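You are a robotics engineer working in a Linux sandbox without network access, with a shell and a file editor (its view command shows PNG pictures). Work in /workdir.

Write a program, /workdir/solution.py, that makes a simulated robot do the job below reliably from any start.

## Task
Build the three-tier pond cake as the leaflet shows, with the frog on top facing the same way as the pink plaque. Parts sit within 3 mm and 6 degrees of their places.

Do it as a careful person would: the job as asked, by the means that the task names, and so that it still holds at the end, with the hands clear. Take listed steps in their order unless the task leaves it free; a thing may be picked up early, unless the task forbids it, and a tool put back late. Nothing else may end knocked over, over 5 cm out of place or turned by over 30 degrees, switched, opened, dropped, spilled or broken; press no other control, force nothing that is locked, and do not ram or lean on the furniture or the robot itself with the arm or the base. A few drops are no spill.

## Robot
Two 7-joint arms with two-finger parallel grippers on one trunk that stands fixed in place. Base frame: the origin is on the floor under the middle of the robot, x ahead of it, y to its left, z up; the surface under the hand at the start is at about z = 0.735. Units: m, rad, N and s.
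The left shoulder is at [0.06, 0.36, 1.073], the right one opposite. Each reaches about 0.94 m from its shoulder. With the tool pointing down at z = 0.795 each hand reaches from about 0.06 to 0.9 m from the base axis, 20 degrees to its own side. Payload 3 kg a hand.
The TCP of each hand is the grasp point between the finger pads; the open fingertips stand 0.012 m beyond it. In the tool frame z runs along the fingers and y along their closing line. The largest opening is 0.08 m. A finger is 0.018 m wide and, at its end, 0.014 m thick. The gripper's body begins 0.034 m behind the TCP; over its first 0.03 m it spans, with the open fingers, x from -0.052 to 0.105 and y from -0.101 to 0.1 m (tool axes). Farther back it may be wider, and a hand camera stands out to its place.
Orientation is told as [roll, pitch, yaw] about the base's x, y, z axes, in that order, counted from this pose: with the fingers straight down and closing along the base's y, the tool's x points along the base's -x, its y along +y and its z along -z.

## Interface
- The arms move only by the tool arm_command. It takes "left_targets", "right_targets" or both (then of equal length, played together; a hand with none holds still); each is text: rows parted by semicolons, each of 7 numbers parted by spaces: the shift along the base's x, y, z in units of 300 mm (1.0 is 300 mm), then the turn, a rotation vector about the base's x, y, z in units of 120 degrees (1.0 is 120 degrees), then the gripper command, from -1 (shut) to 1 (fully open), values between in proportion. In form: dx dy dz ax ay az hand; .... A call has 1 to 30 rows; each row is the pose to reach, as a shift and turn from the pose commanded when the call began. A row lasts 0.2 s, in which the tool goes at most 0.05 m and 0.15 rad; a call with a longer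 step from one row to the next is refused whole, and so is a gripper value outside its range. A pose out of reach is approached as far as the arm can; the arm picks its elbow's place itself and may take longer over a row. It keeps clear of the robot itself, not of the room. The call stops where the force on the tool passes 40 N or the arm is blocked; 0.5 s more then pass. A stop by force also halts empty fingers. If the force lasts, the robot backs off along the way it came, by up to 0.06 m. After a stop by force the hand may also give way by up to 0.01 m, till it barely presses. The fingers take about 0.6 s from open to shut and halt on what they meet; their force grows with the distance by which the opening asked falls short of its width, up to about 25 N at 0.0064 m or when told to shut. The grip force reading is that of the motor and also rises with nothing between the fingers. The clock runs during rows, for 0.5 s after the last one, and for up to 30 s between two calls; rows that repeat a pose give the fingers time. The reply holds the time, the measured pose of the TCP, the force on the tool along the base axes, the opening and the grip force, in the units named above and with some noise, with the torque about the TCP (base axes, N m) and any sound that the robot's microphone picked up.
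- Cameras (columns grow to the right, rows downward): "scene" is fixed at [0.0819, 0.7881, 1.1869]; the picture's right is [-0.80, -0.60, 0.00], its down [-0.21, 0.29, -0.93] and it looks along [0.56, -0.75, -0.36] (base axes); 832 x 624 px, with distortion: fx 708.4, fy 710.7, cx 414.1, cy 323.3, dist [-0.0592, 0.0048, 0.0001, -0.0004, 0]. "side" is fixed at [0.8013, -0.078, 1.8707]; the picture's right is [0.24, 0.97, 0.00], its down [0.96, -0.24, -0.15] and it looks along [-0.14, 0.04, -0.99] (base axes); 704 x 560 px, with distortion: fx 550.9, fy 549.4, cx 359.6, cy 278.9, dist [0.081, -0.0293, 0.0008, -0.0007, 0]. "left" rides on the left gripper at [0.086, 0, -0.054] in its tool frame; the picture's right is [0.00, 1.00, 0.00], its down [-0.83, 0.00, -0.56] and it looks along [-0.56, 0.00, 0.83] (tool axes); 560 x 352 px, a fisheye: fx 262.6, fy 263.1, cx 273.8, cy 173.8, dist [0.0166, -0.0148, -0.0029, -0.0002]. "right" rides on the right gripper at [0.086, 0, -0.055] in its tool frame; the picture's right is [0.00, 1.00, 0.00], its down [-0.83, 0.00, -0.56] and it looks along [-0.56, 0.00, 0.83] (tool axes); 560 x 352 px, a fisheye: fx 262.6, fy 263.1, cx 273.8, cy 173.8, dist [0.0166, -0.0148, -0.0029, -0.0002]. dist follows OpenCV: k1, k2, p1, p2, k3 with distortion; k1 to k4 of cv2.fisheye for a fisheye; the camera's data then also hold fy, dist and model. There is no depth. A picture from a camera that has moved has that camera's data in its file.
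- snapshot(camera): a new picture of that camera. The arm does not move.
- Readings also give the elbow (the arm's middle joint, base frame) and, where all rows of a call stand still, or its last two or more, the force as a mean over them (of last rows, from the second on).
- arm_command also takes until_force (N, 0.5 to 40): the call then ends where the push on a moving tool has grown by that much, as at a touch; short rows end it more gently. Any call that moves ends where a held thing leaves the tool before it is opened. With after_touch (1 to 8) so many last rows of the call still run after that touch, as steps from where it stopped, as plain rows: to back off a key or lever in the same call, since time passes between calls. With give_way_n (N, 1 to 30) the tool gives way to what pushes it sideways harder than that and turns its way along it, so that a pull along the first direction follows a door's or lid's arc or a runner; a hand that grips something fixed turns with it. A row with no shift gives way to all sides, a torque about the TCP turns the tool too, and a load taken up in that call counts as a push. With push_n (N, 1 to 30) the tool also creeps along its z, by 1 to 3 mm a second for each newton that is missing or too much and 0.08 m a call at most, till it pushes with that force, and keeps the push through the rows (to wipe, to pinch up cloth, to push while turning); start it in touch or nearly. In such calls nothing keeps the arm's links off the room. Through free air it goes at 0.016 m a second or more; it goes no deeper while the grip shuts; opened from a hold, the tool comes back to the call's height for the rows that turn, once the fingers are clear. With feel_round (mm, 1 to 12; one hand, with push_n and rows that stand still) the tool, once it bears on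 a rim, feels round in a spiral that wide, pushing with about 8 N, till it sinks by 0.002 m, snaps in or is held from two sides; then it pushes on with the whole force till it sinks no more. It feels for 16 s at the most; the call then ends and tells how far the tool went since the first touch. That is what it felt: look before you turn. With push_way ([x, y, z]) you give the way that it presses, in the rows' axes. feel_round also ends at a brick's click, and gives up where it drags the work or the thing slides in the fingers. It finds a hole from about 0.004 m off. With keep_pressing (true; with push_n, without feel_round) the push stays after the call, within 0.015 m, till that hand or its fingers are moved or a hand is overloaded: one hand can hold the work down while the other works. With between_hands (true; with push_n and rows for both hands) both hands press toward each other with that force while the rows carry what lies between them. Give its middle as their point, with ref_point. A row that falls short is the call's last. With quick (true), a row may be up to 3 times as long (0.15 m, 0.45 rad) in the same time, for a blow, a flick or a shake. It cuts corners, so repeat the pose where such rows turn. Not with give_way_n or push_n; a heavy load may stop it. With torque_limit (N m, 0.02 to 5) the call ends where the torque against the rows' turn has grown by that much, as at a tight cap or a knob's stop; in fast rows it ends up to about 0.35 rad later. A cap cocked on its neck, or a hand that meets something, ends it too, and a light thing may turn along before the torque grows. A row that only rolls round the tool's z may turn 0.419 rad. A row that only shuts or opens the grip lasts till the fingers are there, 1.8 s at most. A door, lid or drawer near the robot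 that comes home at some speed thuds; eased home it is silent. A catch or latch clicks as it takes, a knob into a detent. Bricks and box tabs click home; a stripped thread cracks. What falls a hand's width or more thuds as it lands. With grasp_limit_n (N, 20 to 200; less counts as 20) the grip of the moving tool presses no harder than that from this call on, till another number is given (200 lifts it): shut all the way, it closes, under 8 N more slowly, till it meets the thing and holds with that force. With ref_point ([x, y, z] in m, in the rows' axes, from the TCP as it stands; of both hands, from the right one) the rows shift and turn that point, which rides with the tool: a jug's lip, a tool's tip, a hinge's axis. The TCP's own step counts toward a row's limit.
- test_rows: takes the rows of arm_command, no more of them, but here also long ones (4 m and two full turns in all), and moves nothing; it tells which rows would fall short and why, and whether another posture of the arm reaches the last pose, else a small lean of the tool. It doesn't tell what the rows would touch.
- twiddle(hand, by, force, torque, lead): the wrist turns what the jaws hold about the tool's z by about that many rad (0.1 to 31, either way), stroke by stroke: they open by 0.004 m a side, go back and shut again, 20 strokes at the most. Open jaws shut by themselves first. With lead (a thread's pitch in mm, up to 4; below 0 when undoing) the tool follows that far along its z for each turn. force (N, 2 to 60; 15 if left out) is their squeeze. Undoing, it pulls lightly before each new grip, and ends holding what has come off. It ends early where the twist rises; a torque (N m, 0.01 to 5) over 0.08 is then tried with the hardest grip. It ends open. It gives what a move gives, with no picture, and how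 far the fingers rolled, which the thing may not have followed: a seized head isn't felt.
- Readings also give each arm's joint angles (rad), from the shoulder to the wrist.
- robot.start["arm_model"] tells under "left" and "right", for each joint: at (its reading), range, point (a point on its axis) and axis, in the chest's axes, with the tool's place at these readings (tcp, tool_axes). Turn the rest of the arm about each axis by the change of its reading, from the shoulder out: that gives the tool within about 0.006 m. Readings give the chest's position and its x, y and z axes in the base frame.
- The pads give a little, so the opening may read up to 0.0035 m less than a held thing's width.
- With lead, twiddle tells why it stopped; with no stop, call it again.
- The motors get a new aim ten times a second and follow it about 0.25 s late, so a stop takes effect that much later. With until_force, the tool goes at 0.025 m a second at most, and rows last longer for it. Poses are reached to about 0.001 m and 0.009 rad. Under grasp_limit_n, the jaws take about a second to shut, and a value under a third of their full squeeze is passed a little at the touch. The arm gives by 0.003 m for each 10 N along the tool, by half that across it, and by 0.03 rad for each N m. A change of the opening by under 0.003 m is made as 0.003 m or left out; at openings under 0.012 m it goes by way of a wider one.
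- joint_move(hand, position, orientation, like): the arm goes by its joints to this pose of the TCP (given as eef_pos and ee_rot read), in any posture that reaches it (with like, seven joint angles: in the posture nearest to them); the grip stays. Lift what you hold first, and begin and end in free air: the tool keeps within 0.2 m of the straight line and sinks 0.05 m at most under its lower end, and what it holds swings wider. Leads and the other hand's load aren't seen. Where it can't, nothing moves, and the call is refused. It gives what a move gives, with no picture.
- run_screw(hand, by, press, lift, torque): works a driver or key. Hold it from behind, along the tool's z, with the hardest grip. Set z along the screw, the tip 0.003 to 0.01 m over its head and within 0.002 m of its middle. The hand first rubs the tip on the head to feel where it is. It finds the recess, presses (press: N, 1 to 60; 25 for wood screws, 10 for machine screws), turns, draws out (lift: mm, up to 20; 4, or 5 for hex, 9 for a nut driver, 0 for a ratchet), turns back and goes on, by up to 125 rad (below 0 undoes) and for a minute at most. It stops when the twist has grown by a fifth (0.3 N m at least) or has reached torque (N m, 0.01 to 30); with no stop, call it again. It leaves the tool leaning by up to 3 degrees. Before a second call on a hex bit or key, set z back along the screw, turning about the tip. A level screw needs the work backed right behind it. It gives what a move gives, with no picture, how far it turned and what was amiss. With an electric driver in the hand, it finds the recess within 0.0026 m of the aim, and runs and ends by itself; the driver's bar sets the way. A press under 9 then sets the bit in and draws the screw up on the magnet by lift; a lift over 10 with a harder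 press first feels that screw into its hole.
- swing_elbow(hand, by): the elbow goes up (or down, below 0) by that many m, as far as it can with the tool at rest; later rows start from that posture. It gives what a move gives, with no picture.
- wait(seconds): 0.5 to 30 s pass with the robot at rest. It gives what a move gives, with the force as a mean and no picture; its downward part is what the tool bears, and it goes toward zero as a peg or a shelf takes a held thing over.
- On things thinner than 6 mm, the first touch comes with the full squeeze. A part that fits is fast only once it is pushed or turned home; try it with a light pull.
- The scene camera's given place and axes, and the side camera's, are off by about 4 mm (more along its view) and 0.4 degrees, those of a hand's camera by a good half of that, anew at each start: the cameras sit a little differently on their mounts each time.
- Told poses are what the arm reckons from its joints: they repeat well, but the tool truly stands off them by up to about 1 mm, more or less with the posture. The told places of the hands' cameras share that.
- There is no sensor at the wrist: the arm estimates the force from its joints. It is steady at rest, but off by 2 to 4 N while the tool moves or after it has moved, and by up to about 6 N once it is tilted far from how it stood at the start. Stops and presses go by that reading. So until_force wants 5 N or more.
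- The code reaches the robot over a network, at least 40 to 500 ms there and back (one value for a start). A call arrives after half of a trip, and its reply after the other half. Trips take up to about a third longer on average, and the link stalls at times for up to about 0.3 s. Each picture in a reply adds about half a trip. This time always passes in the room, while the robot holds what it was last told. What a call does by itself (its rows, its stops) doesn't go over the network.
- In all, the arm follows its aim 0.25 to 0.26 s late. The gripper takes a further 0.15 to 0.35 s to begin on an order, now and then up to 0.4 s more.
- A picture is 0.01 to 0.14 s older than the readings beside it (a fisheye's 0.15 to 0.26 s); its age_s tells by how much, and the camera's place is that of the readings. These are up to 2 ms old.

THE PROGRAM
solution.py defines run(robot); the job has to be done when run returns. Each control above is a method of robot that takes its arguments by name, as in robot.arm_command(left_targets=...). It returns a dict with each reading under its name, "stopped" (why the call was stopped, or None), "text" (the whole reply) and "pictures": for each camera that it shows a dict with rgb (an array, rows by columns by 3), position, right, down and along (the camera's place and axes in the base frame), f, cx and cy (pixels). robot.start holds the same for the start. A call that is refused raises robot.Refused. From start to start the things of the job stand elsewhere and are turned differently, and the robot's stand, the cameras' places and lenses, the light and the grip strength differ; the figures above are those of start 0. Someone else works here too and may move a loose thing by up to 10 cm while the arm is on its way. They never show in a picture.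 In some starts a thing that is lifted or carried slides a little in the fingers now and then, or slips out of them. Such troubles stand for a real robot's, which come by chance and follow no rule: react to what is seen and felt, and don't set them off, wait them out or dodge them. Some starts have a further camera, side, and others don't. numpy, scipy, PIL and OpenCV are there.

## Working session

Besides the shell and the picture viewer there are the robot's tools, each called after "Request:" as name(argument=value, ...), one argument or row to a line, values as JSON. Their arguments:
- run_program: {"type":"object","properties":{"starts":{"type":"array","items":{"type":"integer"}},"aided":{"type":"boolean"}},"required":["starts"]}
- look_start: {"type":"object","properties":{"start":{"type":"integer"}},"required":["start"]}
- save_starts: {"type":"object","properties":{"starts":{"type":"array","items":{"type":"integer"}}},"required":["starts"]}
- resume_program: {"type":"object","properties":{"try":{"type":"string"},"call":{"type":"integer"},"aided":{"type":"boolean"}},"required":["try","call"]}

Start 0 reads:
t: 0.0
left_eef_pos: [0.5418, 0.1658, 1.1023]
left_ee_rot: [0.0, 0.0, -0.002]
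left_ft_force: [0.0, 0.0, 0.0]
left_torque: [0.0, 0.0, 0.0]
left_opening: 0.0801
left_finger_force: 0.0
left_joint angles: [0.297, -0.106, 0.084, 2.112, 0.01, 1.136, 0.375]
left_elbow: [0.104, 0.3388, 1.396]
right_eef_pos: [0.4384, -0.3202, 1.0986]
right_ee_rot: [0.0, 0.0, 0.0]
right_ft_force: [0.0, 0.0, 0.0]
right_torque: [0.0, 0.0, 0.0]
right_opening: 0.0801
right_finger_force: 0.1
right_joint angles: [0.01, -0.543, 0.084, 2.529, 0.047, 1.154, 0.065]
right_elbow: [-0.0332, -0.3539, 1.3859]
chest position: [0.0, 0.0, 1.073]
chest axes: [[1.0, -0.0002, 0.0], [0.0002, 1.0, 0.0], [0.0, 0.0, 1.0]]
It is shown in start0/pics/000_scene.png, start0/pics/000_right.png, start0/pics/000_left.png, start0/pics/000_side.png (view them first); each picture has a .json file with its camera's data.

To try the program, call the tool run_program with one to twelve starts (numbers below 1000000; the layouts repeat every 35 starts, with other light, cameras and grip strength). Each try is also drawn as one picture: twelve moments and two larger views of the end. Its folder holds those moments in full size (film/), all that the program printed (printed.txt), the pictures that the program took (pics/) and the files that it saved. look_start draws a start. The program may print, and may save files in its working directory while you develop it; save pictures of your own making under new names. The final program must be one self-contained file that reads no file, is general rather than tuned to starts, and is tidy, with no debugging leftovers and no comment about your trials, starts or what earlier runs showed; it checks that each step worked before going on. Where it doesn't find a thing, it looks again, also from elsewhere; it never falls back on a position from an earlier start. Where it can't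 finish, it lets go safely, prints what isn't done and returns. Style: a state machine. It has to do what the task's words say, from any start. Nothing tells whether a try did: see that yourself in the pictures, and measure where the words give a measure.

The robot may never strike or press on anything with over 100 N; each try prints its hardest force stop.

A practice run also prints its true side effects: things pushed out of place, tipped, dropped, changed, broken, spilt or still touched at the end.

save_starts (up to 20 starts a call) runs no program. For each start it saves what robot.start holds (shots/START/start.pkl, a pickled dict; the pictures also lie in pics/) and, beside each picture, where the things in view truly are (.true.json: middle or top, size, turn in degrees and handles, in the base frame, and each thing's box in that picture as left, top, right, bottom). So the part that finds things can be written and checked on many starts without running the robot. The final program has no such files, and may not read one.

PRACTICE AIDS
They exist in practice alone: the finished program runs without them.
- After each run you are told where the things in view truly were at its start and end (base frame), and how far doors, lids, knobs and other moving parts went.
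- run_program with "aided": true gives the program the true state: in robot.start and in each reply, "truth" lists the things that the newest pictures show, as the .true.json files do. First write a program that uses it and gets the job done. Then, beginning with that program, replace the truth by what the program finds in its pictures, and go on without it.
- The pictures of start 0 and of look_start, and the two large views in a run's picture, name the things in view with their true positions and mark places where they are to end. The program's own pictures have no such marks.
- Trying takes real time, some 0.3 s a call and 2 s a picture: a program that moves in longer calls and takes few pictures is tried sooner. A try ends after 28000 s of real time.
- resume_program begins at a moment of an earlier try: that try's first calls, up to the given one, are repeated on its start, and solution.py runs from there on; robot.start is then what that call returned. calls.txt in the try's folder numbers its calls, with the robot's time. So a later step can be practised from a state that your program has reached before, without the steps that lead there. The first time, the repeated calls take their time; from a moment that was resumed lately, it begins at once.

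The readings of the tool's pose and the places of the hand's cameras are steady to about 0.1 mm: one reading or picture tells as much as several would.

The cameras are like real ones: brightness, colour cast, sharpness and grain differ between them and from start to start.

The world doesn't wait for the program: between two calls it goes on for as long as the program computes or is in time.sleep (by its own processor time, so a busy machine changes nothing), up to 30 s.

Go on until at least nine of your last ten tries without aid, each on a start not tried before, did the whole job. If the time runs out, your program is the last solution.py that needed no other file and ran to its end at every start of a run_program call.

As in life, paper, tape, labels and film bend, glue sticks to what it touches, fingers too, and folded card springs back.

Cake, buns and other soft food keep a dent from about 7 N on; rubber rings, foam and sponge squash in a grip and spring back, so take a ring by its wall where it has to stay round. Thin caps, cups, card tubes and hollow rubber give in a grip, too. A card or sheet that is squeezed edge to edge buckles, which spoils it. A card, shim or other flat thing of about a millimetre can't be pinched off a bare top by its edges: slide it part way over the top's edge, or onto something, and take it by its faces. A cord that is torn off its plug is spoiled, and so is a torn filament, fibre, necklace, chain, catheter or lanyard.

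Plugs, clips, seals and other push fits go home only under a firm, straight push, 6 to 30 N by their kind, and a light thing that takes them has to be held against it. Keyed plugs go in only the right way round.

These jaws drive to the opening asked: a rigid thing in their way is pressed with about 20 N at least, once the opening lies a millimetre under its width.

```bash
cd /workdir; ls -laR . | head -50; cat start0/pics/*.json; nproc; free -g; python3 -c "import cv2, scipy, numpy, PIL; print(cv2.__version__, scipy.__version__, numpy.__version__)"
```

```text
.:
total 16
drwxr-xr-x  4 agent agent 4096 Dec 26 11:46 .
drwxr-xr-x 22 root  root  4096 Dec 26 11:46 ..
drwxr-xr-x  2 agent agent 4096 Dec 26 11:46 pics
drwxr-xr-x  3 agent agent 4096 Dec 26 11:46 start0

./pics:
total 8
drwxr-xr-x 2 agent agent 4096 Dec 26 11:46 .
drwxr-xr-x 4 agent agent 4096 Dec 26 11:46 ..

./start0:
total 12
drwxr-xr-x 3 agent agent 4096 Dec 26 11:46 .
drwxr-xr-x 4 agent agent 4096 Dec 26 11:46 ..
drwxr-xr-x 2 agent agent 4096 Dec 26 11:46 pics

./start0/pics:
total 2008
drwxr-xr-x 2 agent agent   4096 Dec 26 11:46 .
drwxr-xr-x 3 agent agent   4096 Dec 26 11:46 ..
-rw-r--r-- 1 agent agent    273 Jan  1  1970 000_left.json
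-rw-r--r-- 1 agent agent 295050 Jan  1  1970 000_left.png
-rw-r--r-- 1 agent agent    272 Jan  1  1970 000_right.json
-rw-r--r-- 1 agent agent 331868 Jan  1  1970 000_right.png
-rw-r--r-- 1 agent agent    278 Jan  1  1970 000_scene.json
-rw-r--r-- 1 agent agent 784764 Jan  1  1970 000_scene.png
-rw-r--r-- 1 agent agent    274 Jan  1  1970 000_side.json
-rw-r--r-- 1 agent agent 609613 Jan  1  1970 000_side.png
{"position": [0.4554, 0.1662, 1.1561], "right": [0.0009, 1.0, -0.0009], "down": [0.8265, -0.0002, 0.563], "along": [0.563, -0.0013, -0.8265], "f": 262.6, "cx": 273.8, "cy": 173.8, "fy": 263.1, "dist": [0.0166, -0.0148, -0.0029, -0.0002], "model": "fisheye", "age_s": 0.182}{"position": [0.352, -0.3213, 1.1532], "right": [0.0004, 1.0, -0.0006], "down": [0.8267, -0.0, 0.5626], "along": [0.5626, -0.0007, -0.8267], "f": 262.6, "cx": 273.8, "cy": 173.8, "fy": 263.1, "dist": [0.0166, -0.0148, -0.0029, -0.0002], "model": "fisheye", "age_s": 0.187}{"position": [0.0819, 0.7881, 1.1869], "right": [-0.8011, -0.5986, 0.0], "down": [-0.2132, 0.2853, -0.9344], "along": [0.5593, -0.7486, -0.3561], "f": 708.4, "cx": 414.1, "cy": 323.3, "fy": 710.7, "dist": [-0.0592, 0.0048, 0.0001, -0.0004, 0], "model": "radial", "age_s": 0.045}{"position": [0.8013, -0.078, 1.8707], "right": [0.2388, 0.9711, 0.0], "down": [0.9606, -0.2362, -0.1464], "along": [-0.1421, 0.035, -0.9892], "f": 550.9, "cx": 359.6, "cy": 278.9, "fy": 549.4, "dist": [0.081, -0.0293, 0.0008, -0.0007, 0], "model": "radial", "age_s": 0.025}2
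               total        used        free      shared  buff/cache   available
Mem:               3           0           3           0           0           3
Swap:              0           0           0
4.12.0 1.16.1 2.3.5
```

View /workdir/start0/pics/000_scene.png

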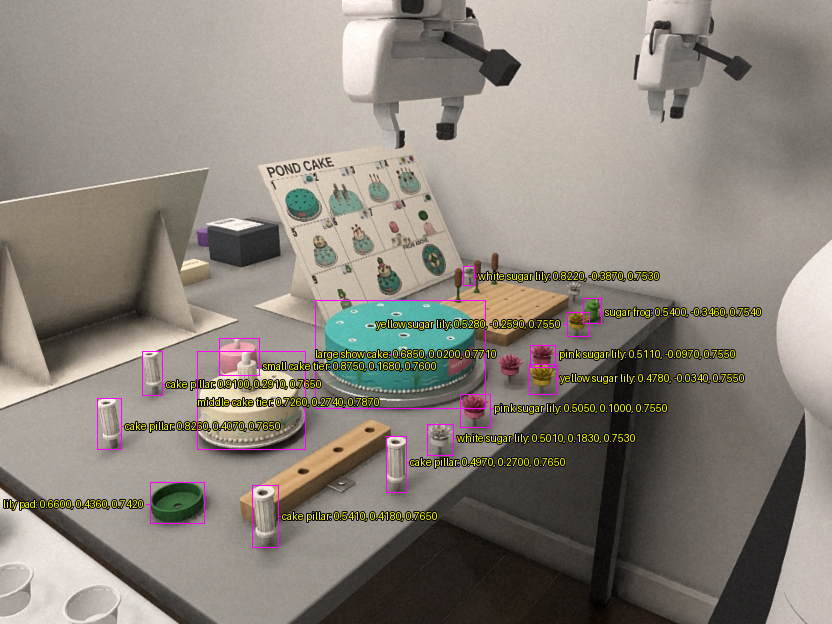

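View /workdir/start0/pics/000_side.png

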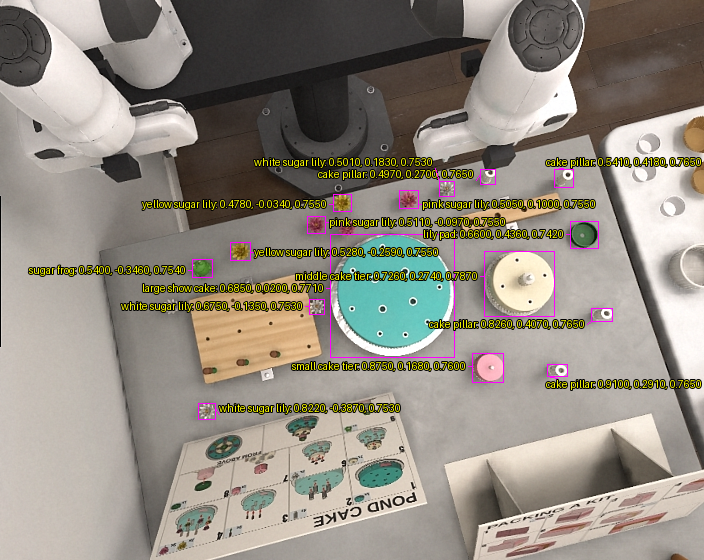

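View /workdir/start0/pics/000_left.png

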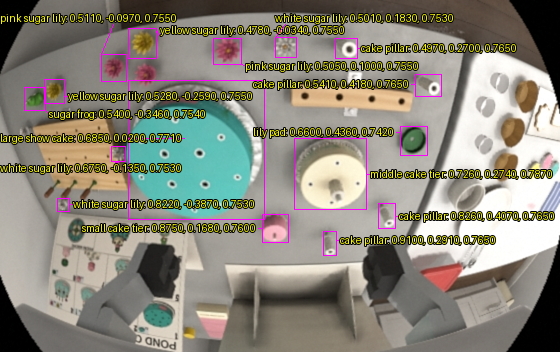

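View /workdir/start0/pics/000_right.png

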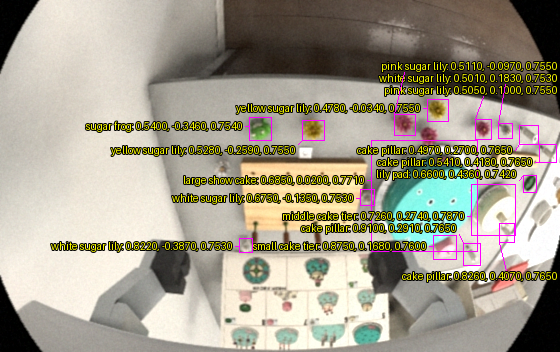

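Request:
save_starts(
  starts=[0,1,2,3,4,5,6,7,8,9,10,11,12,13,14,15,16,17,18,19],
)

```text
shots/0: start.pkl, pics/000_scene.true.json, pics/000_right.true.json, pics/000_left.true.json, pics/000_side.true.json
shots/1: start.pkl, pics/000_scene.true.json, pics/000_right.true.json, pics/000_left.true.json, pics/000_side.true.json
shots/2: start.pkl, pics/000_scene.true.json, pics/000_right.true.json, pics/000_left.true.json, pics/000_side.true.json
shots/3: start.pkl, pics/000_scene.true.json, pics/000_right.true.json, pics/000_left.true.json, pics/000_side.true.json
shots/4: start.pkl, pics/000_scene.true.json, pics/000_right.true.json, pics/000_left.true.json, pics/000_side.true.json
shots/5: start.pkl, pics/000_scene.true.json, pics/000_right.true.json, pics/000_left.true.json, pics/000_side.true.json
shots/6: start.pkl, pics/000_scene.true.json, pics/000_right.true.json, pics/000_left.true.json, pics/000_side.true.json
shots/7: start.pkl, pics/000_scene.true.json, pics/000_right.true.json, pics/000_left.true.json, pics/000_side.true.json
shots/8: start.pkl, pics/000_scene.true.json, pics/000_right.true.json, pics/000_left.true.json, pics/000_side.true.json
shots/9: start.pkl, pics/000_scene.true.json, pics/000_right.true.json, pics/000_left.true.json, pics/000_side.true.json
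shots/10: start.pkl, pics/000_scene.true.json, pics/000_right.true.json, pics/000_left.true.json, pics/000_side.true.json
shots/11: start.pkl, pics/000_scene.true.json, pics/000_right.true.json, pics/000_left.true.json, pics/000_side.true.json
shots/12: start.pkl, pics/000_scene.true.json, pics/000_right.true.json, pics/000_left.true.json, pics/000_side.true.json
shots/13: start.pkl, pics/000_scene.true.json, pics/000_right.true.json, pics/000_left.true.json, pics/000_side.true.json
shots/14: start.pkl, pics/000_scene.true.json, pics/000_right.true.json, pics/000_left.true.json, pics/000_side.true.json
shots/15: start.pkl, pics/000_scene.true.json, pics/000_right.true.json, pics/000_left.true.json, pics/000_side.true.json
shots/16: start.pkl, pics/000_scene.true.json, pics/000_right.true.json, pics/000_left.true.json, pics/000_side.true.json
shots/17: start.pkl, pics/000_scene.true.json, pics/000_right.true.json, pics/000_left.true.json, pics/000_side.true.json
shots/18: start.pkl, pics/000_scene.true.json, pics/000_right.true.json, pics/000_left.true.json, pics/000_side.true.json
shots/19: start.pkl, pics/000_scene.true.json, pics/000_right.true.json, pics/000_left.true.json, pics/000_side.true.json
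```

Request:
save_starts(
  starts=[20,21,22,23,24,25,26,27,28,29,30,31,32,33,34],
)

```text
shots/20: start.pkl, pics/000_scene.true.json, pics/000_right.true.json, pics/000_left.true.json, pics/000_side.true.json
shots/21: start.pkl, pics/000_scene.true.json, pics/000_right.true.json, pics/000_left.true.json, pics/000_side.true.json
shots/22: start.pkl, pics/000_scene.true.json, pics/000_right.true.json, pics/000_left.true.json, pics/000_side.true.json
shots/23: start.pkl, pics/000_scene.true.json, pics/000_right.true.json, pics/000_left.true.json, pics/000_side.true.json
shots/24: start.pkl, pics/000_scene.true.json, pics/000_right.true.json, pics/000_left.true.json, pics/000_side.true.json
shots/25: start.pkl, pics/000_scene.true.json, pics/000_right.true.json, pics/000_left.true.json, pics/000_side.true.json
shots/26: start.pkl, pics/000_scene.true.json, pics/000_right.true.json, pics/000_left.true.json, pics/000_side.true.json
shots/27: start.pkl, pics/000_scene.true.json, pics/000_right.true.json, pics/000_left.true.json, pics/000_side.true.json
shots/28: start.pkl, pics/000_scene.true.json, pics/000_right.true.json, pics/000_left.true.json, pics/000_side.true.json
shots/29: start.pkl, pics/000_scene.true.json, pics/000_right.true.json, pics/000_left.true.json, pics/000_side.true.json
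shots/30: start.pkl, pics/000_scene.true.json, pics/000_right.true.json, pics/000_left.true.json, pics/000_side.true.json
shots/31: start.pkl, pics/000_scene.true.json, pics/000_right.true.json, pics/000_left.true.json, pics/000_side.true.json
shots/32: start.pkl, pics/000_scene.true.json, pics/000_right.true.json, pics/000_left.true.json, pics/000_side.true.json
shots/33: start.pkl, pics/000_scene.true.json, pics/000_right.true.json, pics/000_left.true.json, pics/000_side.true.json
shots/34: start.pkl, pics/000_scene.true.json, pics/000_right.true.json, pics/000_left.true.json, pics/000_side.true.json
```

```bash
cd /workdir; ls -R shots/0; cat shots/0/pics/000_side.true.json; python3 -c "
import pickle
d=pickle.load(open('shots/0/start.pkl','rb'))
for k,v in d.items():
    if k=='pictures':
        for c,p in v.items(): print(c,{a:(b if a!='rgb' else b.shape) for a,b in p.items()})
    else: print(k,repr(v))
"
```

```text
shots/0:
pics
start.pkl

shots/0/pics:
000_left.json
000_left.png
000_left.true.json
000_right.json
000_right.png
000_right.true.json
000_scene.json
000_scene.png
000_scene.true.json
000_side.json
000_side.png
000_side.true.json
{"time_s": 0.0, "things": [{"name": "large show cake", "centre": [0.685, 0.02, 0.771], "size": [0.254, 0.254, 0.072], "yaw": -90.0, "tilt": 0, "foot_top_z": [0.735, 0.807], "box": [330, 234, 454, 357]}, {"name": "cake pillar", "centre": [0.826, 0.407, 0.765], "size": [0.02, 0.02, 0.061], "yaw": 55.0, "tilt": 0, "foot_top_z": [0.735, 0.796], "box": [591, 308, 612, 321]}, {"name": "cake pillar", "centre": [0.91, 0.291, 0.765], "size": [0.02, 0.02, 0.061], "yaw": 166.0, "tilt": 0, "foot_top_z": [0.735, 0.796], "box": [547, 364, 567, 376]}, {"name": "cake pillar", "centre": [0.497, 0.27, 0.765], "size": [0.02, 0.02, 0.061], "yaw":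 54.0, "tilt": 0, "foot_top_z": [0.735, 0.796], "box": [480, 169, 495, 184]}, {"name": "cake pillar", "centre": [0.541, 0.418, 0.765], "size": [0.02, 0.02, 0.061], "yaw": 71.0, "tilt": 0, "foot_top_z": [0.735, 0.796], "box": [554, 169, 573, 187]}, {"name": "middle cake tier", "centre": [0.726, 0.274, 0.787], "size": [0.134, 0.134, 0.105], "yaw": -89.0, "tilt": 0, "foot_top_z": [0.735, 0.84], "box": [484, 251, 554, 316]}, {"name": "small cake tier", "centre": [0.875, 0.168, 0.76], "size": [0.055, 0.055, 0.051], "yaw": 46.0, "tilt": 0, "foot_top_z": [0.735, 0.786], "box": [472, 353, 503, 382]}, {"name": "lily pad", "centre": [0.66, 0.436, 0.742], "size": [0.053, 0.053, 0.015], "yaw": -27.0, "tilt": 0, "foot_top_z": [0.735, 0.75], "box": [570, 221, 598, 248]}, {"name": "sugar frog", "centre": [0.54, -0.346, 0.754], "size": [0.032, 0.03, 0.039], "yaw": -70.0, "tilt": 0, "foot_top_z": [0.735, 0.774], "box": [192, 259, 212, 277]}, {"name": "white sugar lily", "centre": [0.822, -0.387, 0.753], "size": [0.022, 0.022, 0.037], "yaw": -168.0, "tilt": 0, "foot_top_z": [0.735, 0.772], "box": [198, 403, 215, 419]}, {"name": "pink sugar lily", "centre": [0.505, 0.1, 0.755], "size": [0.027, 0.027, 0.039], "yaw": -91.0, "tilt": 0, "foot_top_z": [0.735, 0.774], "box": [399, 190, 418, 208]}, {"name": "yellow sugar lily", "centre": [0.478, -0.034, 0.755], "size": [0.027, 0.027, 0.039], "yaw": 38.0, "tilt": 0, "foot_top_z": [0.735, 0.774], "box": [333, 194, 351, 211]}, {"name": "white sugar lily", "centre": [0.675, -0.135, 0.753], "size": [0.022, 0.022, 0.037], "yaw": 15.0, "tilt": 0, "foot_top_z": [0.735, 0.772], "box": [309, 299, 324, 314]}, {"name": "yellow sugar lily", "centre": [0.528, -0.259, 0.755], "size": [0.027, 0.027, 0.039], "yaw": 44.0, "tilt": 0, "foot_top_z": [0.735, 0.774], "box":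 [230, 242, 250, 260]}, {"name": "white sugar lily", "centre": [0.501, 0.183, 0.753], "size": [0.022, 0.022, 0.037], "yaw": 33.0, "tilt": 0, "foot_top_z": [0.735, 0.772], "box": [439, 181, 454, 196]}, {"name": "pink sugar lily", "centre": [0.511, -0.097, 0.755], "size": [0.027, 0.027, 0.039], "yaw": -45.0, "tilt": 0, "foot_top_z": [0.735, 0.774], "box": [307, 216, 325, 233]}]}stopped None
text 't: 0.0\nleft_eef_pos: [0.5418, 0.1658, 1.1023]\nleft_ee_rot: [0.0, 0.0, -0.002]\nleft_ft_force: [0.0, 0.0, 0.0]\nleft_torque: [0.0, 0.0, 0.0]\nleft_opening: 0.0801\nleft_finger_force: 0.0\nleft_joint angles: [0.297, -0.106, 0.084, 2.112, 0.01, 1.136, 0.375]\nleft_elbow: [0.104, 0.3388, 1.396]\nright_eef_pos: [0.4384, -0.3202, 1.0986]\nright_ee_rot: [0.0, 0.0, 0.0]\nright_ft_force: [0.0, 0.0, 0.0]\nright_torque: [0.0, 0.0, 0.0]\nright_opening: 0.0801\nright_finger_force: 0.1\nright_joint angles: [0.01, -0.543, 0.084, 2.529, 0.047, 1.154, 0.065]\nright_elbow: [-0.0332, -0.3539, 1.3859]\nchest position: [0.0, 0.0, 1.073]\nchest axes: [[1.0, -0.0002, 0.0], [0.0002, 1.0, 0.0], [0.0, 0.0, 1.0]]'
t 0.0
left_eef_pos [0.5418, 0.1658, 1.1023]
left_ee_rot [0.0, 0.0, -0.002]
left_ft_force [0.0, 0.0, 0.0]
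left_torque [0.0, 0.0, 0.0]
left_opening 0.0801
left_finger_force 0.0
left_joint angles [0.297, -0.106, 0.084, 2.112, 0.01, 1.136, 0.375]
left_elbow [0.104, 0.3388, 1.396]
right_eef_pos [0.4384, -0.3202, 1.0986]
right_ee_rot [0.0, 0.0, 0.0]
right_ft_force [0.0, 0.0, 0.0]
right_torque [0.0, 0.0, 0.0]
right_opening 0.0801
right_finger_force 0.1
right_joint angles [0.01, -0.543, 0.084, 2.529, 0.047, 1.154, 0.065]
right_elbow [-0.0332, -0.3539, 1.3859]
chest position [0.0, 0.0, 1.073]
chest axes [[1.0, -0.0002, 0.0], [0.0002, 1.0, 0.0], [0.0, 0.0, 1.0]]
scene {'position': array([0.0819, 0.7881, 1.1869]), 'right': array([-0.8011, -0.5986,  0.    ]), 'down': array([-0.2132,  0.2853, -0.9344]), 'along': array([ 0.5593, -0.7486, -0.3561]), 'f': 708.4, 'cx': 414.1, 'cy': 323.3, 'fy': 710.7, 'dist': array([-0.0592,  0.0048,  0.0001, -0.0004,  0.    ]), 'model': 'radial', 'age_s': 0.045, 'rgb': (624, 832, 3)}
right {'position': array([ 0.352 , -0.3213,  1.1532]), 'right': array([ 4.e-04,  1.e+00, -6.e-04]), 'down': array([ 0.8267, -0.    ,  0.5626]), 'along': array([ 5.626e-01, -7.000e-04, -8.267e-01]), 'f': 262.6, 'cx': 273.8, 'cy': 173.8, 'fy': 263.1, 'dist': array([ 0.0166, -0.0148, -0.0029, -0.0002]), 'model': 'fisheye', 'age_s': 0.187, 'rgb': (352, 560, 3)}
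left {'position': array([0.4554, 0.1662, 1.1561]), 'right': array([ 9.e-04,  1.e+00, -9.e-04]), 'down': array([ 8.265e-01, -2.000e-04,  5.630e-01]), 'along': array([ 0.563 , -0.0013, -0.8265]), 'f': 262.6, 'cx': 273.8, 'cy': 173.8, 'fy': 263.1, 'dist': array([ 0.0166, -0.0148, -0.0029, -0.0002]), 'model': 'fisheye', 'age_s': 0.182, 'rgb': (352, 560, 3)}
side {'position': array([ 0.8013, -0.078 ,  1.8707]), 'right': array([0.2388, 0.9711, 0.    ]), 'down': array([ 0.9606, -0.2362, -0.1464]), 'along': array([-0.1421,  0.035 , -0.9892]), 'f': 550.9, 'cx': 359.6, 'cy': 278.9, 'fy': 549.4, 'dist': array([ 0.081 , -0.0293,  0.0008, -0.0007,  0.    ]), 'model': 'radial', 'age_s': 0.025, 'rgb': (560, 704, 3)}
arm_model {'left': {'at': [0.29688, -0.10681, 0.08343, 2.11132, 0.0096, 1.13638, 0.3749], 'range': [[-2.86234, 2.86234], [-1.72788, 1.72788], [-2.86234, 2.86234], [0.10472, 3.03687], [-2.86234, 2.86234], [-0.57596, 3.12414], [-3.64774, 2.07694]], 'point': [[0.06, 0.36, 0.0], [0.06, 0.36, 0.0], [0.0278, 0.3699, 0.3142], [0.104, 0.3394, 0.323], [0.46, 0.1981, 0.2363], [0.46, 0.1981, 0.2363], [0.5419, 0.1658, 0.1293]], 'axis': [[0.0, 0.0, -1.0], [0.2925, 0.9563, 0.0], [0.1019, -0.0312, -0.9943], [0.3707, 0.9287, 0.0089], [-0.844, 0.3329, 0.4206], [0.367, 0.9302, 0.0001], [-0.0002, 0.0, 1.0]], 'slides': [False, False, False, False, False, False, False], 'tcp': [0.5419, 0.1658, 0.0293], 'tool_axes': [[-1.0, 0.0008, -0.0002], [0.0008, 1.0, 0.0], [0.0002, 0.0, -1.0]]}, 'right': {'at': [0.01117, -0.5421, 0.0836, 2.52951, 0.0473, 1.15331, 0.06405], 'range': [[-2.86234, 2.86234], [-1.72788, 1.72788], [-2.86234, 2.86234], [0.10472, 3.03687], [-2.86234, 2.86234], [-0.57596, 3.12414], [-3.64774, 2.07694]], 'point': [[0.06, -0.36, 0.0], [0.06, -0.36, 0.0], [-0.103, -0.3618, 0.2707], [-0.0327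, -0.3541, 0.3131], [0.3507, -0.3258, 0.2326], [0.3507, -0.3258, 0.2326], [0.4385, -0.3202, 0.1256]], 'axis': [[0.0, 0.0, 1.0], [-0.0112, 0.9999, 0.0], [-0.5159, -0.0058, 0.8567], [-0.0827, 0.9956, -0.0431], [0.9121, 0.0582, -0.4058], [-0.0636, 0.998, 0.0002], [-0.0003, 0.0001, -1.0]], 'slides': [False, False, False, False, False, False, False], 'tcp': [0.4385, -0.3202, 0.0256], 'tool_axes': [[-1.0, 0.0004, 0.0003], [0.0004, 1.0, 0.0001], [-0.0003, 0.0001, -1.0]]}}
```

```bash
cd /workdir; python3 -c "
import json,glob,pickle
import numpy as np
for s in range(35):
    T={}
    for c in ['scene','side','left','right']:
        try: d=json.load(open(f'shots/{s}/pics/000_{c}.true.json'))
        except: print('no',c); continue
        for t in d['things']: T[(t['name'],tuple(t['centre']))]=t
    st=pickle.load(open(f'shots/{s}/start.pkl','rb'))
    print('==',s,list(st['pictures']), st['left_eef_pos'], st['right_eef_pos'], st['chest position'])
    if s<4:
      for k in sorted(T): 
        t=T[k]; print('  ',t['name'],t['centre'],t['size'],t['yaw'],t['tilt'],t['foot_top_z'],{a:b for a,b in t.items() if a not in ('name','centre','size','yaw','tilt','foot_top_z','box')})
    else:
      from collections import Counter
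      print(dict(Counter(k[0] for k in sorted(T))), [ (t['centre'],t['yaw'],t['size']) for k,t in T.items() if 'large' in k[0]])
"
```

```text
== 0 ['scene', 'right', 'left', 'side'] [0.5418, 0.1658, 1.1023] [0.4384, -0.3202, 1.0986] [0.0, 0.0, 1.073]
   cake pillar [0.497, 0.27, 0.765] [0.02, 0.02, 0.061] 54.0 0 [0.735, 0.796] {}
   cake pillar [0.541, 0.418, 0.765] [0.02, 0.02, 0.061] 71.0 0 [0.735, 0.796] {}
   cake pillar [0.826, 0.407, 0.765] [0.02, 0.02, 0.061] 55.0 0 [0.735, 0.796] {}
   cake pillar [0.91, 0.291, 0.765] [0.02, 0.02, 0.061] 166.0 0 [0.735, 0.796] {}
   large show cake [0.685, 0.02, 0.771] [0.254, 0.254, 0.072] -90.0 0 [0.735, 0.807] {}
   lily pad [0.66, 0.436, 0.742] [0.053, 0.053, 0.015] -27.0 0 [0.735, 0.75] {}
   middle cake tier [0.726, 0.274, 0.787] [0.134, 0.134, 0.105] -89.0 0 [0.735, 0.84] {}
   pink sugar lily [0.505, 0.1, 0.755] [0.027, 0.027, 0.039] -91.0 0 [0.735, 0.774] {}
   pink sugar lily [0.511, -0.097, 0.755] [0.027, 0.027, 0.039] -45.0 0 [0.735, 0.774] {}
   small cake tier [0.875, 0.168, 0.76] [0.055, 0.055, 0.051] 46.0 0 [0.735, 0.786] {}
   sugar frog [0.54, -0.346, 0.754] [0.032, 0.03, 0.039] -70.0 0 [0.735, 0.774] {}
   white sugar lily [0.501, 0.183, 0.753] [0.022, 0.022, 0.037] 33.0 0 [0.735, 0.772] {}
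   white sugar lily [0.675, -0.135, 0.753] [0.022, 0.022, 0.037] 15.0 0 [0.735, 0.772] {}
   white sugar lily [0.822, -0.387, 0.753] [0.022, 0.022, 0.037] -168.0 0 [0.735, 0.772] {}
   yellow sugar lily [0.478, -0.034, 0.755] [0.027, 0.027, 0.039] 38.0 0 [0.735, 0.774] {}
   yellow sugar lily [0.528, -0.259, 0.755] [0.027, 0.027, 0.039] 44.0 0 [0.735, 0.774] {}
== 1 ['scene', 'right', 'left', 'side'] [0.5613, 0.1587, 1.02] [0.4996, -0.3666, 1.0196] [-0.0001, -0.0001, 1.073]
   cake pillar [0.635, 0.421, 0.765] [0.02, 0.02, 0.061] 2.0 0 [0.735, 0.796] {}
   cake pillar [0.741, 0.185, 0.765] [0.02, 0.02, 0.061] -157.0 0 [0.735, 0.796] {}
   cake pillar [0.779, 0.419, 0.765] [0.02, 0.02, 0.061] 174.0 0 [0.735, 0.796] {}
   cake pillar [0.784, 0.15, 0.765] [0.02, 0.02, 0.061] 30.0 0 [0.735, 0.796] {}
   large show cake [0.584, 0.014, 0.771] [0.254, 0.254, 0.072] -88.0 0 [0.735, 0.807] {}
   lily pad [0.568, 0.441, 0.742] [0.053, 0.053, 0.015] -136.0 0 [0.735, 0.75] {}
   middle cake tier [0.593, 0.269, 0.787] [0.134, 0.134, 0.105] 90.0 0 [0.735, 0.84] {}
   pink sugar lily [0.404, -0.054, 0.755] [0.027, 0.027, 0.039] -54.0 0 [0.735, 0.774] {}
   pink sugar lily [0.438, -0.258, 0.755] [0.027, 0.027, 0.039] -35.0 0 [0.735, 0.774] {}
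   small cake tier [0.381, 0.3, 0.76] [0.055, 0.055, 0.051] 83.0 0 [0.735, 0.786] {}
   sugar frog [0.422, -0.188, 0.754] [0.032, 0.03, 0.039] -105.0 0 [0.735, 0.774] {}
   white sugar lily [0.462, -0.316, 0.753] [0.022, 0.022, 0.037] 158.0 0 [0.735, 0.772] {}
   white sugar lily [0.627, -0.433, 0.753] [0.022, 0.022, 0.037] 116.0 0 [0.735, 0.772] {}
   white sugar lily [0.673, -0.434, 0.753] [0.022, 0.022, 0.037] 135.0 0 [0.735, 0.772] {}
   yellow sugar lily [0.391, -0.121, 0.755] [0.027, 0.027, 0.039] -124.0 0 [0.735, 0.774] {}
   yellow sugar lily [0.397, 0.083, 0.755] [0.027, 0.027, 0.039] 3.0 0 [0.735, 0.774] {}
== 2 ['scene', 'right', 'left', 'side'] [0.6308, 0.1288, 1.0981] [0.5393, -0.3663, 1.0535] [-0.0, -0.0, 1.0731]
   cake pillar [0.4, 0.242, 0.765] [0.02, 0.02, 0.061] -100.0 0 [0.735, 0.796] {}
   cake pillar [0.407, 0.308, 0.765] [0.02, 0.02, 0.061] -160.0 0 [0.735, 0.796] {}
   cake pillar [0.521, 0.382, 0.765] [0.02, 0.02, 0.061] 123.0 0 [0.735, 0.796] {}
   cake pillar [0.69, 0.277, 0.765] [0.02, 0.02, 0.061] -103.0 0 [0.735, 0.796] {}
   large show cake [0.569, 0.025, 0.771] [0.254, 0.254, 0.072] -87.0 0 [0.735, 0.807] {}
   lily pad [0.408, 0.398, 0.742] [0.053, 0.053, 0.015] 122.0 0 [0.735, 0.75] {}
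   middle cake tier [0.57, 0.251, 0.787] [0.134, 0.134, 0.105] 94.0 0 [0.735, 0.84] {}
   pink sugar lily [0.397, -0.229, 0.755] [0.027, 0.027, 0.039] 57.0 0 [0.735, 0.774] {}
   pink sugar lily [0.413, -0.287, 0.755] [0.027, 0.027, 0.039] 177.0 0 [0.735, 0.774] {}
   small cake tier [0.761, 0.207, 0.76] [0.055, 0.055, 0.051] 25.0 0 [0.735, 0.786] {}
   sugar frog [0.431, -0.348, 0.754] [0.032, 0.03, 0.039] 123.0 0 [0.735, 0.774] {}
   white sugar lily [0.459, -0.463, 0.753] [0.022, 0.022, 0.037] -31.0 0 [0.735, 0.772] {}
   white sugar lily [0.476, -0.216, 0.753] [0.022, 0.022, 0.037] 26.0 0 [0.735, 0.772] {}
   white sugar lily [0.732, -0.342, 0.753] [0.022, 0.022, 0.037] 166.0 0 [0.735, 0.772] {}
   yellow sugar lily [0.432, -0.166, 0.755] [0.027, 0.027, 0.039] 160.0 0 [0.735, 0.774] {}
   yellow sugar lily [0.747, 0.1, 0.755] [0.027, 0.027, 0.039] -88.0 0 [0.735, 0.774] {}
== 3 ['scene', 'right', 'left', 'side'] [0.5345, 0.1463, 1.0783] [0.5071, -0.3126, 1.108] [-0.0001, -0.0002, 1.0731]
   cake pillar [0.488, 0.408, 0.765] [0.02, 0.02, 0.061] -164.0 0 [0.735, 0.796] {}
   cake pillar [0.516, 0.367, 0.765] [0.02, 0.02, 0.061] -167.0 0 [0.735, 0.796] {}
   cake pillar [0.669, 0.26, 0.765] [0.02, 0.02, 0.061] 1.0 0 [0.735, 0.796] {}
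   cake pillar [0.707, 0.344, 0.765] [0.02, 0.02, 0.061] 106.0 0 [0.735, 0.796] {}
   large show cake [0.685, 0.02, 0.771] [0.254, 0.254, 0.072] -90.0 0 [0.735, 0.807] {}
   lily pad [0.474, 0.227, 0.742] [0.053, 0.053, 0.015] -9.0 0 [0.735, 0.75] {}
   middle cake tier [0.811, 0.248, 0.787] [0.134, 0.134, 0.105] 176.0 0 [0.735, 0.84] {}
   pink sugar lily [0.48, -0.027, 0.755] [0.027, 0.027, 0.039] -168.0 0 [0.735, 0.774] {}
   pink sugar lily [0.788, -0.329, 0.755] [0.027, 0.027, 0.039] -51.0 0 [0.735, 0.774] {}
   small cake tier [0.907, 0.395, 0.76] [0.055, 0.055, 0.051] -171.0 0 [0.735, 0.786] {}
   sugar frog [0.517, -0.125, 0.754] [0.032, 0.03, 0.039] 43.0 0 [0.735, 0.774] {}
   white sugar lily [0.508, -0.218, 0.753] [0.022, 0.022, 0.037] -50.0 0 [0.735, 0.772] {}
   white sugar lily [0.512, -0.472, 0.753] [0.022, 0.022, 0.037] 78.0 0 [0.735, 0.772] {}
   white sugar lily [0.566, -0.33, 0.753] [0.022, 0.022, 0.037] -72.0 0 [0.735, 0.772] {}
   yellow sugar lily [0.559, -0.236, 0.755] [0.027, 0.027, 0.039] -146.0 0 [0.735, 0.774] {}
   yellow sugar lily [0.681, -0.473, 0.755] [0.027, 0.027, 0.039] -131.0 0 [0.735, 0.774] {}
== 4 ['scene', 'right', 'left', 'side'] [0.6479, 0.1536, 1.0356] [0.3959, -0.3276, 1.0943] [0.0002, -0.0, 1.073]
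{'cake pillar': 4, 'large show cake': 1, 'lily pad': 1, 'middle cake tier': 1, 'pink sugar lily': 2, 'small cake tier': 1, 'sugar frog': 1, 'white sugar lily': 3, 'yellow sugar lily': 2} [([0.581, -0.002, 0.771], -91.0, [0.254, 0.254, 0.072])]
== 5 ['scene', 'right', 'left', 'side'] [0.4836, 0.0407, 1.013] [0.4599, -0.37, 1.0661] [-0.0001, 0.0001, 1.073]
{'cake pillar': 4, 'large show cake': 1, 'lily pad': 1, 'middle cake tier': 1, 'pink sugar lily': 2, 'small cake tier': 1, 'sugar frog': 1, 'white sugar lily': 3, 'yellow sugar lily': 2} [([0.58, -0.077, 0.771], -90.0, [0.254, 0.254, 0.072])]
== 6 ['scene', 'right', 'left', 'side'] [0.6619, 0.1777, 1.0263] [0.5083, -0.3715, 1.014] [-0.0, -0.0, 1.073]
{'cake pillar': 4, 'large show cake': 1, 'lily pad': 1, 'middle cake tier': 1, 'pink sugar lily': 2, 'small cake tier': 1, 'sugar frog': 1, 'white sugar lily': 3, 'yellow sugar lily': 2} [([0.662, -0.042, 0.771], -91.0, [0.254, 0.254, 0.072])]
== 7 ['scene', 'right', 'left', 'side'] [0.4079, 0.0478, 1.0616] [0.5823, -0.3872, 1.0224] [-0.0001, 0.0001, 1.073]
{'cake pillar': 4, 'large show cake': 1, 'lily pad': 1, 'middle cake tier': 1, 'pink sugar lily': 2, 'small cake tier': 1, 'sugar frog': 1, 'white sugar lily': 3, 'yellow sugar lily': 2} [([0.733, -0.091, 0.771], -89.0, [0.254, 0.254, 0.072])]
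== 8 ['scene', 'right', 'left', 'side'] [0.66, 0.1378, 1.1064] [0.4967, -0.3887, 1.0232] [-0.0001, -0.0001, 1.0732]
{'cake pillar': 4, 'large show cake': 1, 'lily pad': 1, 'middle cake tier': 1, 'pink sugar lily': 2, 'small cake tier': 1, 'sugar frog': 1, 'white sugar lily': 3, 'yellow sugar lily': 2} [([0.635, 0.02, 0.771], -90.0, [0.254, 0.254, 0.072])]
== 9 ['scene', 'right', 'left', 'side'] [0.4062, 0.0582, 1.0792] [0.4886, -0.4797, 1.0532] [-0.0001, 0.0001, 1.0731]
{'cake pillar': 4, 'large show cake': 1, 'lily pad': 1, 'middle cake tier': 1, 'pink sugar lily': 2, 'small cake tier': 1, 'sugar frog': 1, 'white sugar lily': 3, 'yellow sugar lily': 2} [([0.685, -0.08, 0.771], -90.0, [0.254, 0.254, 0.072])]
== 10 ['scene', 'right', 'left', 'side'] [0.4092, 0.03, 1.0918] [0.4379, -0.3323, 1.047] [-0.0, -0.0001, 1.073]
{'cake pillar': 4, 'large show cake': 1, 'lily pad': 1, 'middle cake tier': 1, 'pink sugar lily': 2, 'small cake tier': 1, 'sugar frog': 1, 'white sugar lily': 3, 'yellow sugar lily': 2} [([0.635, -0.08, 0.771], -90.0, [0.254, 0.254, 0.072])]
== 11 ['scene', 'right', 'left', 'side'] [0.4842, -0.0325, 1.0507] [0.4199, -0.4842, 1.0966] [0.0001, -0.0001, 1.073]
{'cake pillar': 4, 'large show cake': 1, 'lily pad': 1, 'middle cake tier': 1, 'pink sugar lily': 2, 'small cake tier': 1, 'sugar frog': 1, 'white sugar lily': 3, 'yellow sugar lily': 2} [([0.586, -0.074, 0.771], -90.0, [0.254, 0.254, 0.072])]
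== 12 ['scene', 'right', 'left', 'side'] [0.4853, -0.0025, 1.079] [0.4533, -0.364, 1.0592] [-0.0, 0.0001, 1.0729]
{'cake pillar': 4, 'large show cake': 1, 'lily pad': 1, 'middle cake tier': 1, 'pink sugar lily': 2, 'small cake tier': 1, 'sugar frog': 1, 'white sugar lily': 3, 'yellow sugar lily': 2} [([0.585, -0.03, 0.771], -90.0, [0.254, 0.254, 0.072])]
== 13 ['scene', 'right', 'left', 'side'] [0.5022, 0.1334, 1.0536] [0.4632, -0.286, 1.0674] [0.0001, 0.0002, 1.073]
{'cake pillar': 4, 'large show cake': 1, 'lily pad': 1, 'middle cake tier': 1, 'pink sugar lily': 2, 'small cake tier': 1, 'sugar frog': 1, 'white sugar lily': 3, 'yellow sugar lily': 2} [([0.734, -0.043, 0.771], -93.0, [0.254, 0.254, 0.072])]
== 14 ['scene', 'right', 'left', 'side'] [0.4824, 0.0466, 1.0217] [0.5022, -0.4251, 1.1058] [0.0, 0.0001, 1.073]
{'cake pillar': 4, 'large show cake': 1, 'lily pad': 1, 'middle cake tier': 1, 'pink sugar lily': 2, 'small cake tier': 1, 'sugar frog': 1, 'white sugar lily': 3, 'yellow sugar lily': 2} [([0.635, 0.02, 0.771], -90.0, [0.254, 0.254, 0.072])]
== 15 ['scene', 'right', 'left', 'side'] [0.5246, 0.0281, 1.0668] [0.4408, -0.3803, 1.0731] [0.0001, 0.0, 1.0729]
{'cake pillar': 4, 'large show cake': 1, 'lily pad': 1, 'middle cake tier': 1, 'pink sugar lily': 2, 'small cake tier': 1, 'sugar frog': 1, 'white sugar lily': 3, 'yellow sugar lily': 2} [([0.628, -0.04, 0.771], -87.0, [0.254, 0.254, 0.072])]
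== 16 ['scene', 'right', 'left', 'side'] [0.4841, -0.0262, 1.0702] [0.4971, -0.3853, 1.0842] [0.0001, 0.0001, 1.0732]
{'cake pillar': 4, 'large show cake': 1, 'lily pad': 1, 'middle cake tier': 1, 'pink sugar lily': 2, 'small cake tier': 1, 'sugar frog': 1, 'white sugar lily': 3, 'yellow sugar lily': 2} [([0.532, -0.006, 0.771], 88.0, [0.254, 0.254, 0.072])]
== 17 ['scene', 'right', 'left', 'side'] [0.4806, 0.0614, 1.0153] [0.4971, -0.3602, 1.0967] [-0.0001, 0.0001, 1.0731]
{'cake pillar': 4, 'large show cake': 1, 'lily pad': 1, 'middle cake tier': 1, 'pink sugar lily': 2, 'small cake tier': 1, 'sugar frog': 1, 'white sugar lily': 3, 'yellow sugar lily': 2} [([0.685, -0.08, 0.771], -90.0, [0.254, 0.254, 0.072])]
== 18 ['scene', 'right', 'left', 'side'] [0.6659, 0.1603, 1.0846] [0.5356, -0.3907, 1.0886] [0.0, 0.0001, 1.0729]
{'cake pillar': 4, 'large show cake': 1, 'lily pad': 1, 'middle cake tier': 1, 'pink sugar lily': 2, 'small cake tier': 1, 'sugar frog': 1, 'white sugar lily': 3, 'yellow sugar lily': 2} [([0.528, -0.02, 0.771], -89.0, [0.254, 0.254, 0.072])]
== 19 ['scene', 'right', 'left', 'side'] [0.5386, -0.0932, 1.005] [0.3971, -0.5299, 1.0084] [0.0, -0.0001, 1.0729]
{'cake pillar': 4, 'large show cake': 1, 'lily pad': 1, 'middle cake tier': 1, 'pink sugar lily': 2, 'small cake tier': 1, 'sugar frog': 1, 'white sugar lily': 3, 'yellow sugar lily': 2} [([0.425, -0.083, 0.771], -178.0, [0.254, 0.254, 0.072])]
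== 20 ['scene', 'right', 'left', 'side'] [0.6209, -0.0217, 1.057] [0.3634, -0.3644, 1.0317] [-0.0, -0.0, 1.0728]
{'cake pillar': 4, 'large show cake': 1, 'lily pad': 1, 'middle cake tier': 1, 'pink sugar lily': 2, 'small cake tier': 1, 'sugar frog': 1, 'white sugar lily': 3, 'yellow sugar lily': 2} [([0.635, -0.08, 0.771], -90.0, [0.254, 0.254, 0.072])]
== 21 ['scene', 'right', 'left', 'side'] [0.6577, 0.1458, 1.0837] [0.4054, -0.3302, 1.0484] [-0.0, -0.0001, 1.073]
{'cake pillar': 4, 'large show cake': 1, 'lily pad': 1, 'middle cake tier': 1, 'pink sugar lily': 2, 'small cake tier': 1, 'sugar frog': 1, 'white sugar lily': 3, 'yellow sugar lily': 2} [([0.585, 0.02, 0.771], -90.0, [0.254, 0.254, 0.072])]
== 22 ['scene', 'right', 'left', 'side'] [0.6588, 0.1697, 1.0793] [0.5813, -0.2978, 1.0583] [-0.0001, 0.0002, 1.0731]
{'cake pillar': 4, 'large show cake': 1, 'lily pad': 1, 'middle cake tier': 1, 'pink sugar lily': 2, 'small cake tier': 1, 'sugar frog': 1, 'white sugar lily': 3, 'yellow sugar lily': 2} [([0.635, -0.03, 0.771], -90.0, [0.254, 0.254, 0.072])]
== 23 ['scene', 'right', 'left', 'side'] [0.5315, 0.0417, 1.0455] [0.5351, -0.449, 1.0411] [-0.0002, -0.0, 1.0728]
{'cake pillar': 4, 'large show cake': 1, 'lily pad': 1, 'middle cake tier': 1, 'pink sugar lily': 2, 'small cake tier': 1, 'sugar frog': 1, 'white sugar lily': 3, 'yellow sugar lily': 2} [([0.635, -0.048, 0.771], 179.0, [0.254, 0.254, 0.072])]
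== 24 ['scene', 'right', 'left', 'side'] [0.4806, 0.067, 1.0361] [0.4442, -0.3324, 1.1064] [-0.0001, 0.0, 1.0731]
{'cake pillar': 4, 'large show cake': 1, 'lily pad': 1, 'middle cake tier': 1, 'pink sugar lily': 2, 'small cake tier': 1, 'sugar frog': 1, 'white sugar lily': 3, 'yellow sugar lily': 2} [([0.485, 0.02, 0.771], -90.0, [0.254, 0.254, 0.072])]
== 25 ['scene', 'right', 'left', 'side'] [0.479, 0.0739, 1.0026] [0.5111, -0.3333, 1.0764] [-0.0001, -0.0001, 1.0729]
{'cake pillar': 4, 'large show cake': 1, 'lily pad': 1, 'middle cake tier': 1, 'pink sugar lily': 2, 'small cake tier': 1, 'sugar frog': 1, 'white sugar lily': 3, 'yellow sugar lily': 2} [([0.635, 0.02, 0.771], -90.0, [0.254, 0.254, 0.072])]
== 26 ['scene', 'right', 'left', 'side'] [0.5612, 0.1586, 1.031] [0.4753, -0.211, 1.0628] [-0.0001, 0.0001, 1.073]
{'cake pillar': 4, 'large show cake': 1, 'lily pad': 1, 'middle cake tier': 1, 'pink sugar lily': 2, 'small cake tier': 1, 'sugar frog': 1, 'white sugar lily': 3, 'yellow sugar lily': 2} [([0.735, 0.02, 0.771], -90.0, [0.254, 0.254, 0.072])]
== 27 ['scene', 'right', 'left', 'side'] [0.4074, 0.0521, 1.0919] [0.4934, -0.3913, 1.0973] [0.0001, 0.0001, 1.0731]
{'cake pillar': 4, 'large show cake': 1, 'lily pad': 1, 'middle cake tier': 1, 'pink sugar lily': 2, 'small cake tier': 1, 'sugar frog': 1, 'white sugar lily': 3, 'yellow sugar lily': 2} [([0.671, -0.079, 0.771], -89.0, [0.254, 0.254, 0.072])]
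== 28 ['scene', 'right', 'left', 'side'] [0.5339, 0.1137, 1.0667] [0.464, -0.322, 1.0271] [0.0001, -0.0001, 1.073]
{'cake pillar': 4, 'large show cake': 1, 'lily pad': 1, 'middle cake tier': 1, 'pink sugar lily': 2, 'small cake tier': 1, 'sugar frog': 1, 'white sugar lily': 3, 'yellow sugar lily': 2} [([0.615, -0.051, 0.771], -91.0, [0.254, 0.254, 0.072])]
== 29 ['scene', 'right', 'left', 'side'] [0.5997, 0.1584, 1.0848] [0.544, -0.4087, 1.0519] [0.0001, 0.0001, 1.0729]
{'cake pillar': 4, 'large show cake': 1, 'lily pad': 1, 'middle cake tier': 1, 'pink sugar lily': 2, 'small cake tier': 1, 'sugar frog': 1, 'white sugar lily': 3, 'yellow sugar lily': 2} [([0.585, 0.02, 0.771], -90.0, [0.254, 0.254, 0.072])]
== 30 ['scene', 'right', 'left', 'side'] [0.6426, 0.1334, 1.0584] [0.4763, -0.3184, 1.0854] [-0.0001, 0.0001, 1.073]
{'cake pillar': 4, 'large show cake': 1, 'lily pad': 1, 'middle cake tier': 1, 'pink sugar lily': 2, 'small cake tier': 1, 'sugar frog': 1, 'white sugar lily': 3, 'yellow sugar lily': 2} [([0.685, 0.02, 0.771], -90.0, [0.254, 0.254, 0.072])]
== 31 ['scene', 'right', 'left', 'side'] [0.5743, 0.1128, 1.0735] [0.5185, -0.2922, 1.0084] [0.0001, -0.0002, 1.073]
{'cake pillar': 4, 'large show cake': 1, 'lily pad': 1, 'middle cake tier': 1, 'pink sugar lily': 2, 'small cake tier': 1, 'sugar frog': 1, 'white sugar lily': 3, 'yellow sugar lily': 2} [([0.574, 0.007, 0.771], -87.0, [0.254, 0.254, 0.072])]
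== 32 ['scene', 'right', 'left', 'side'] [0.5511, 0.1233, 1.05] [0.5861, -0.3772, 1.0491] [-0.0002, 0.0001, 1.0731]
{'cake pillar': 4, 'large show cake': 1, 'lily pad': 1, 'middle cake tier': 1, 'pink sugar lily': 2, 'small cake tier': 1, 'sugar frog': 1, 'white sugar lily': 3, 'yellow sugar lily': 2} [([0.635, 0.02, 0.771], -90.0, [0.254, 0.254, 0.072])]
== 33 ['scene', 'right', 'left', 'side'] [0.6337, 0.1419, 1.0855] [0.4083, -0.3787, 1.0475] [-0.0002, -0.0002, 1.073]
{'cake pillar': 4, 'large show cake': 1, 'lily pad': 1, 'middle cake tier': 1, 'pink sugar lily': 2, 'small cake tier': 1, 'sugar frog': 1, 'white sugar lily': 3, 'yellow sugar lily': 2} [([0.685, 0.02, 0.771], -90.0, [0.254, 0.254, 0.072])]
== 34 ['scene', 'right', 'left', 'side'] [0.6598, 0.1938, 1.073] [0.4671, -0.3177, 1.0916] [0.0, -0.0001, 1.073]
{'cake pillar': 4, 'large show cake': 1, 'lily pad': 1, 'middle cake tier': 1, 'pink sugar lily': 2, 'small cake tier': 1, 'sugar frog': 1, 'white sugar lily': 3, 'yellow sugar lily': 2} [([0.535, -0.03, 0.771], -90.0, [0.254, 0.254, 0.072])]
```

```bash
cd /workdir; python3 -c "
from PIL import Image
for k in range(3):
    W=Image.new('RGB',(704*3,560*2))
    for i in range(6):
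        s=k*6+i
        W.paste(Image.open(f'shots/{s}/pics/000_side.png'),((i%3)*704,(i//3)*560))
    W.save(f'pics/side_m{k}.png')
im=Image.open('shots/0/pics/000_scene.png').crop((240,130,500,340)).resize((1300,1050),Image.BICUBIC); im.save('pics/leaf0.png')
"
```

```text
(no output)
```

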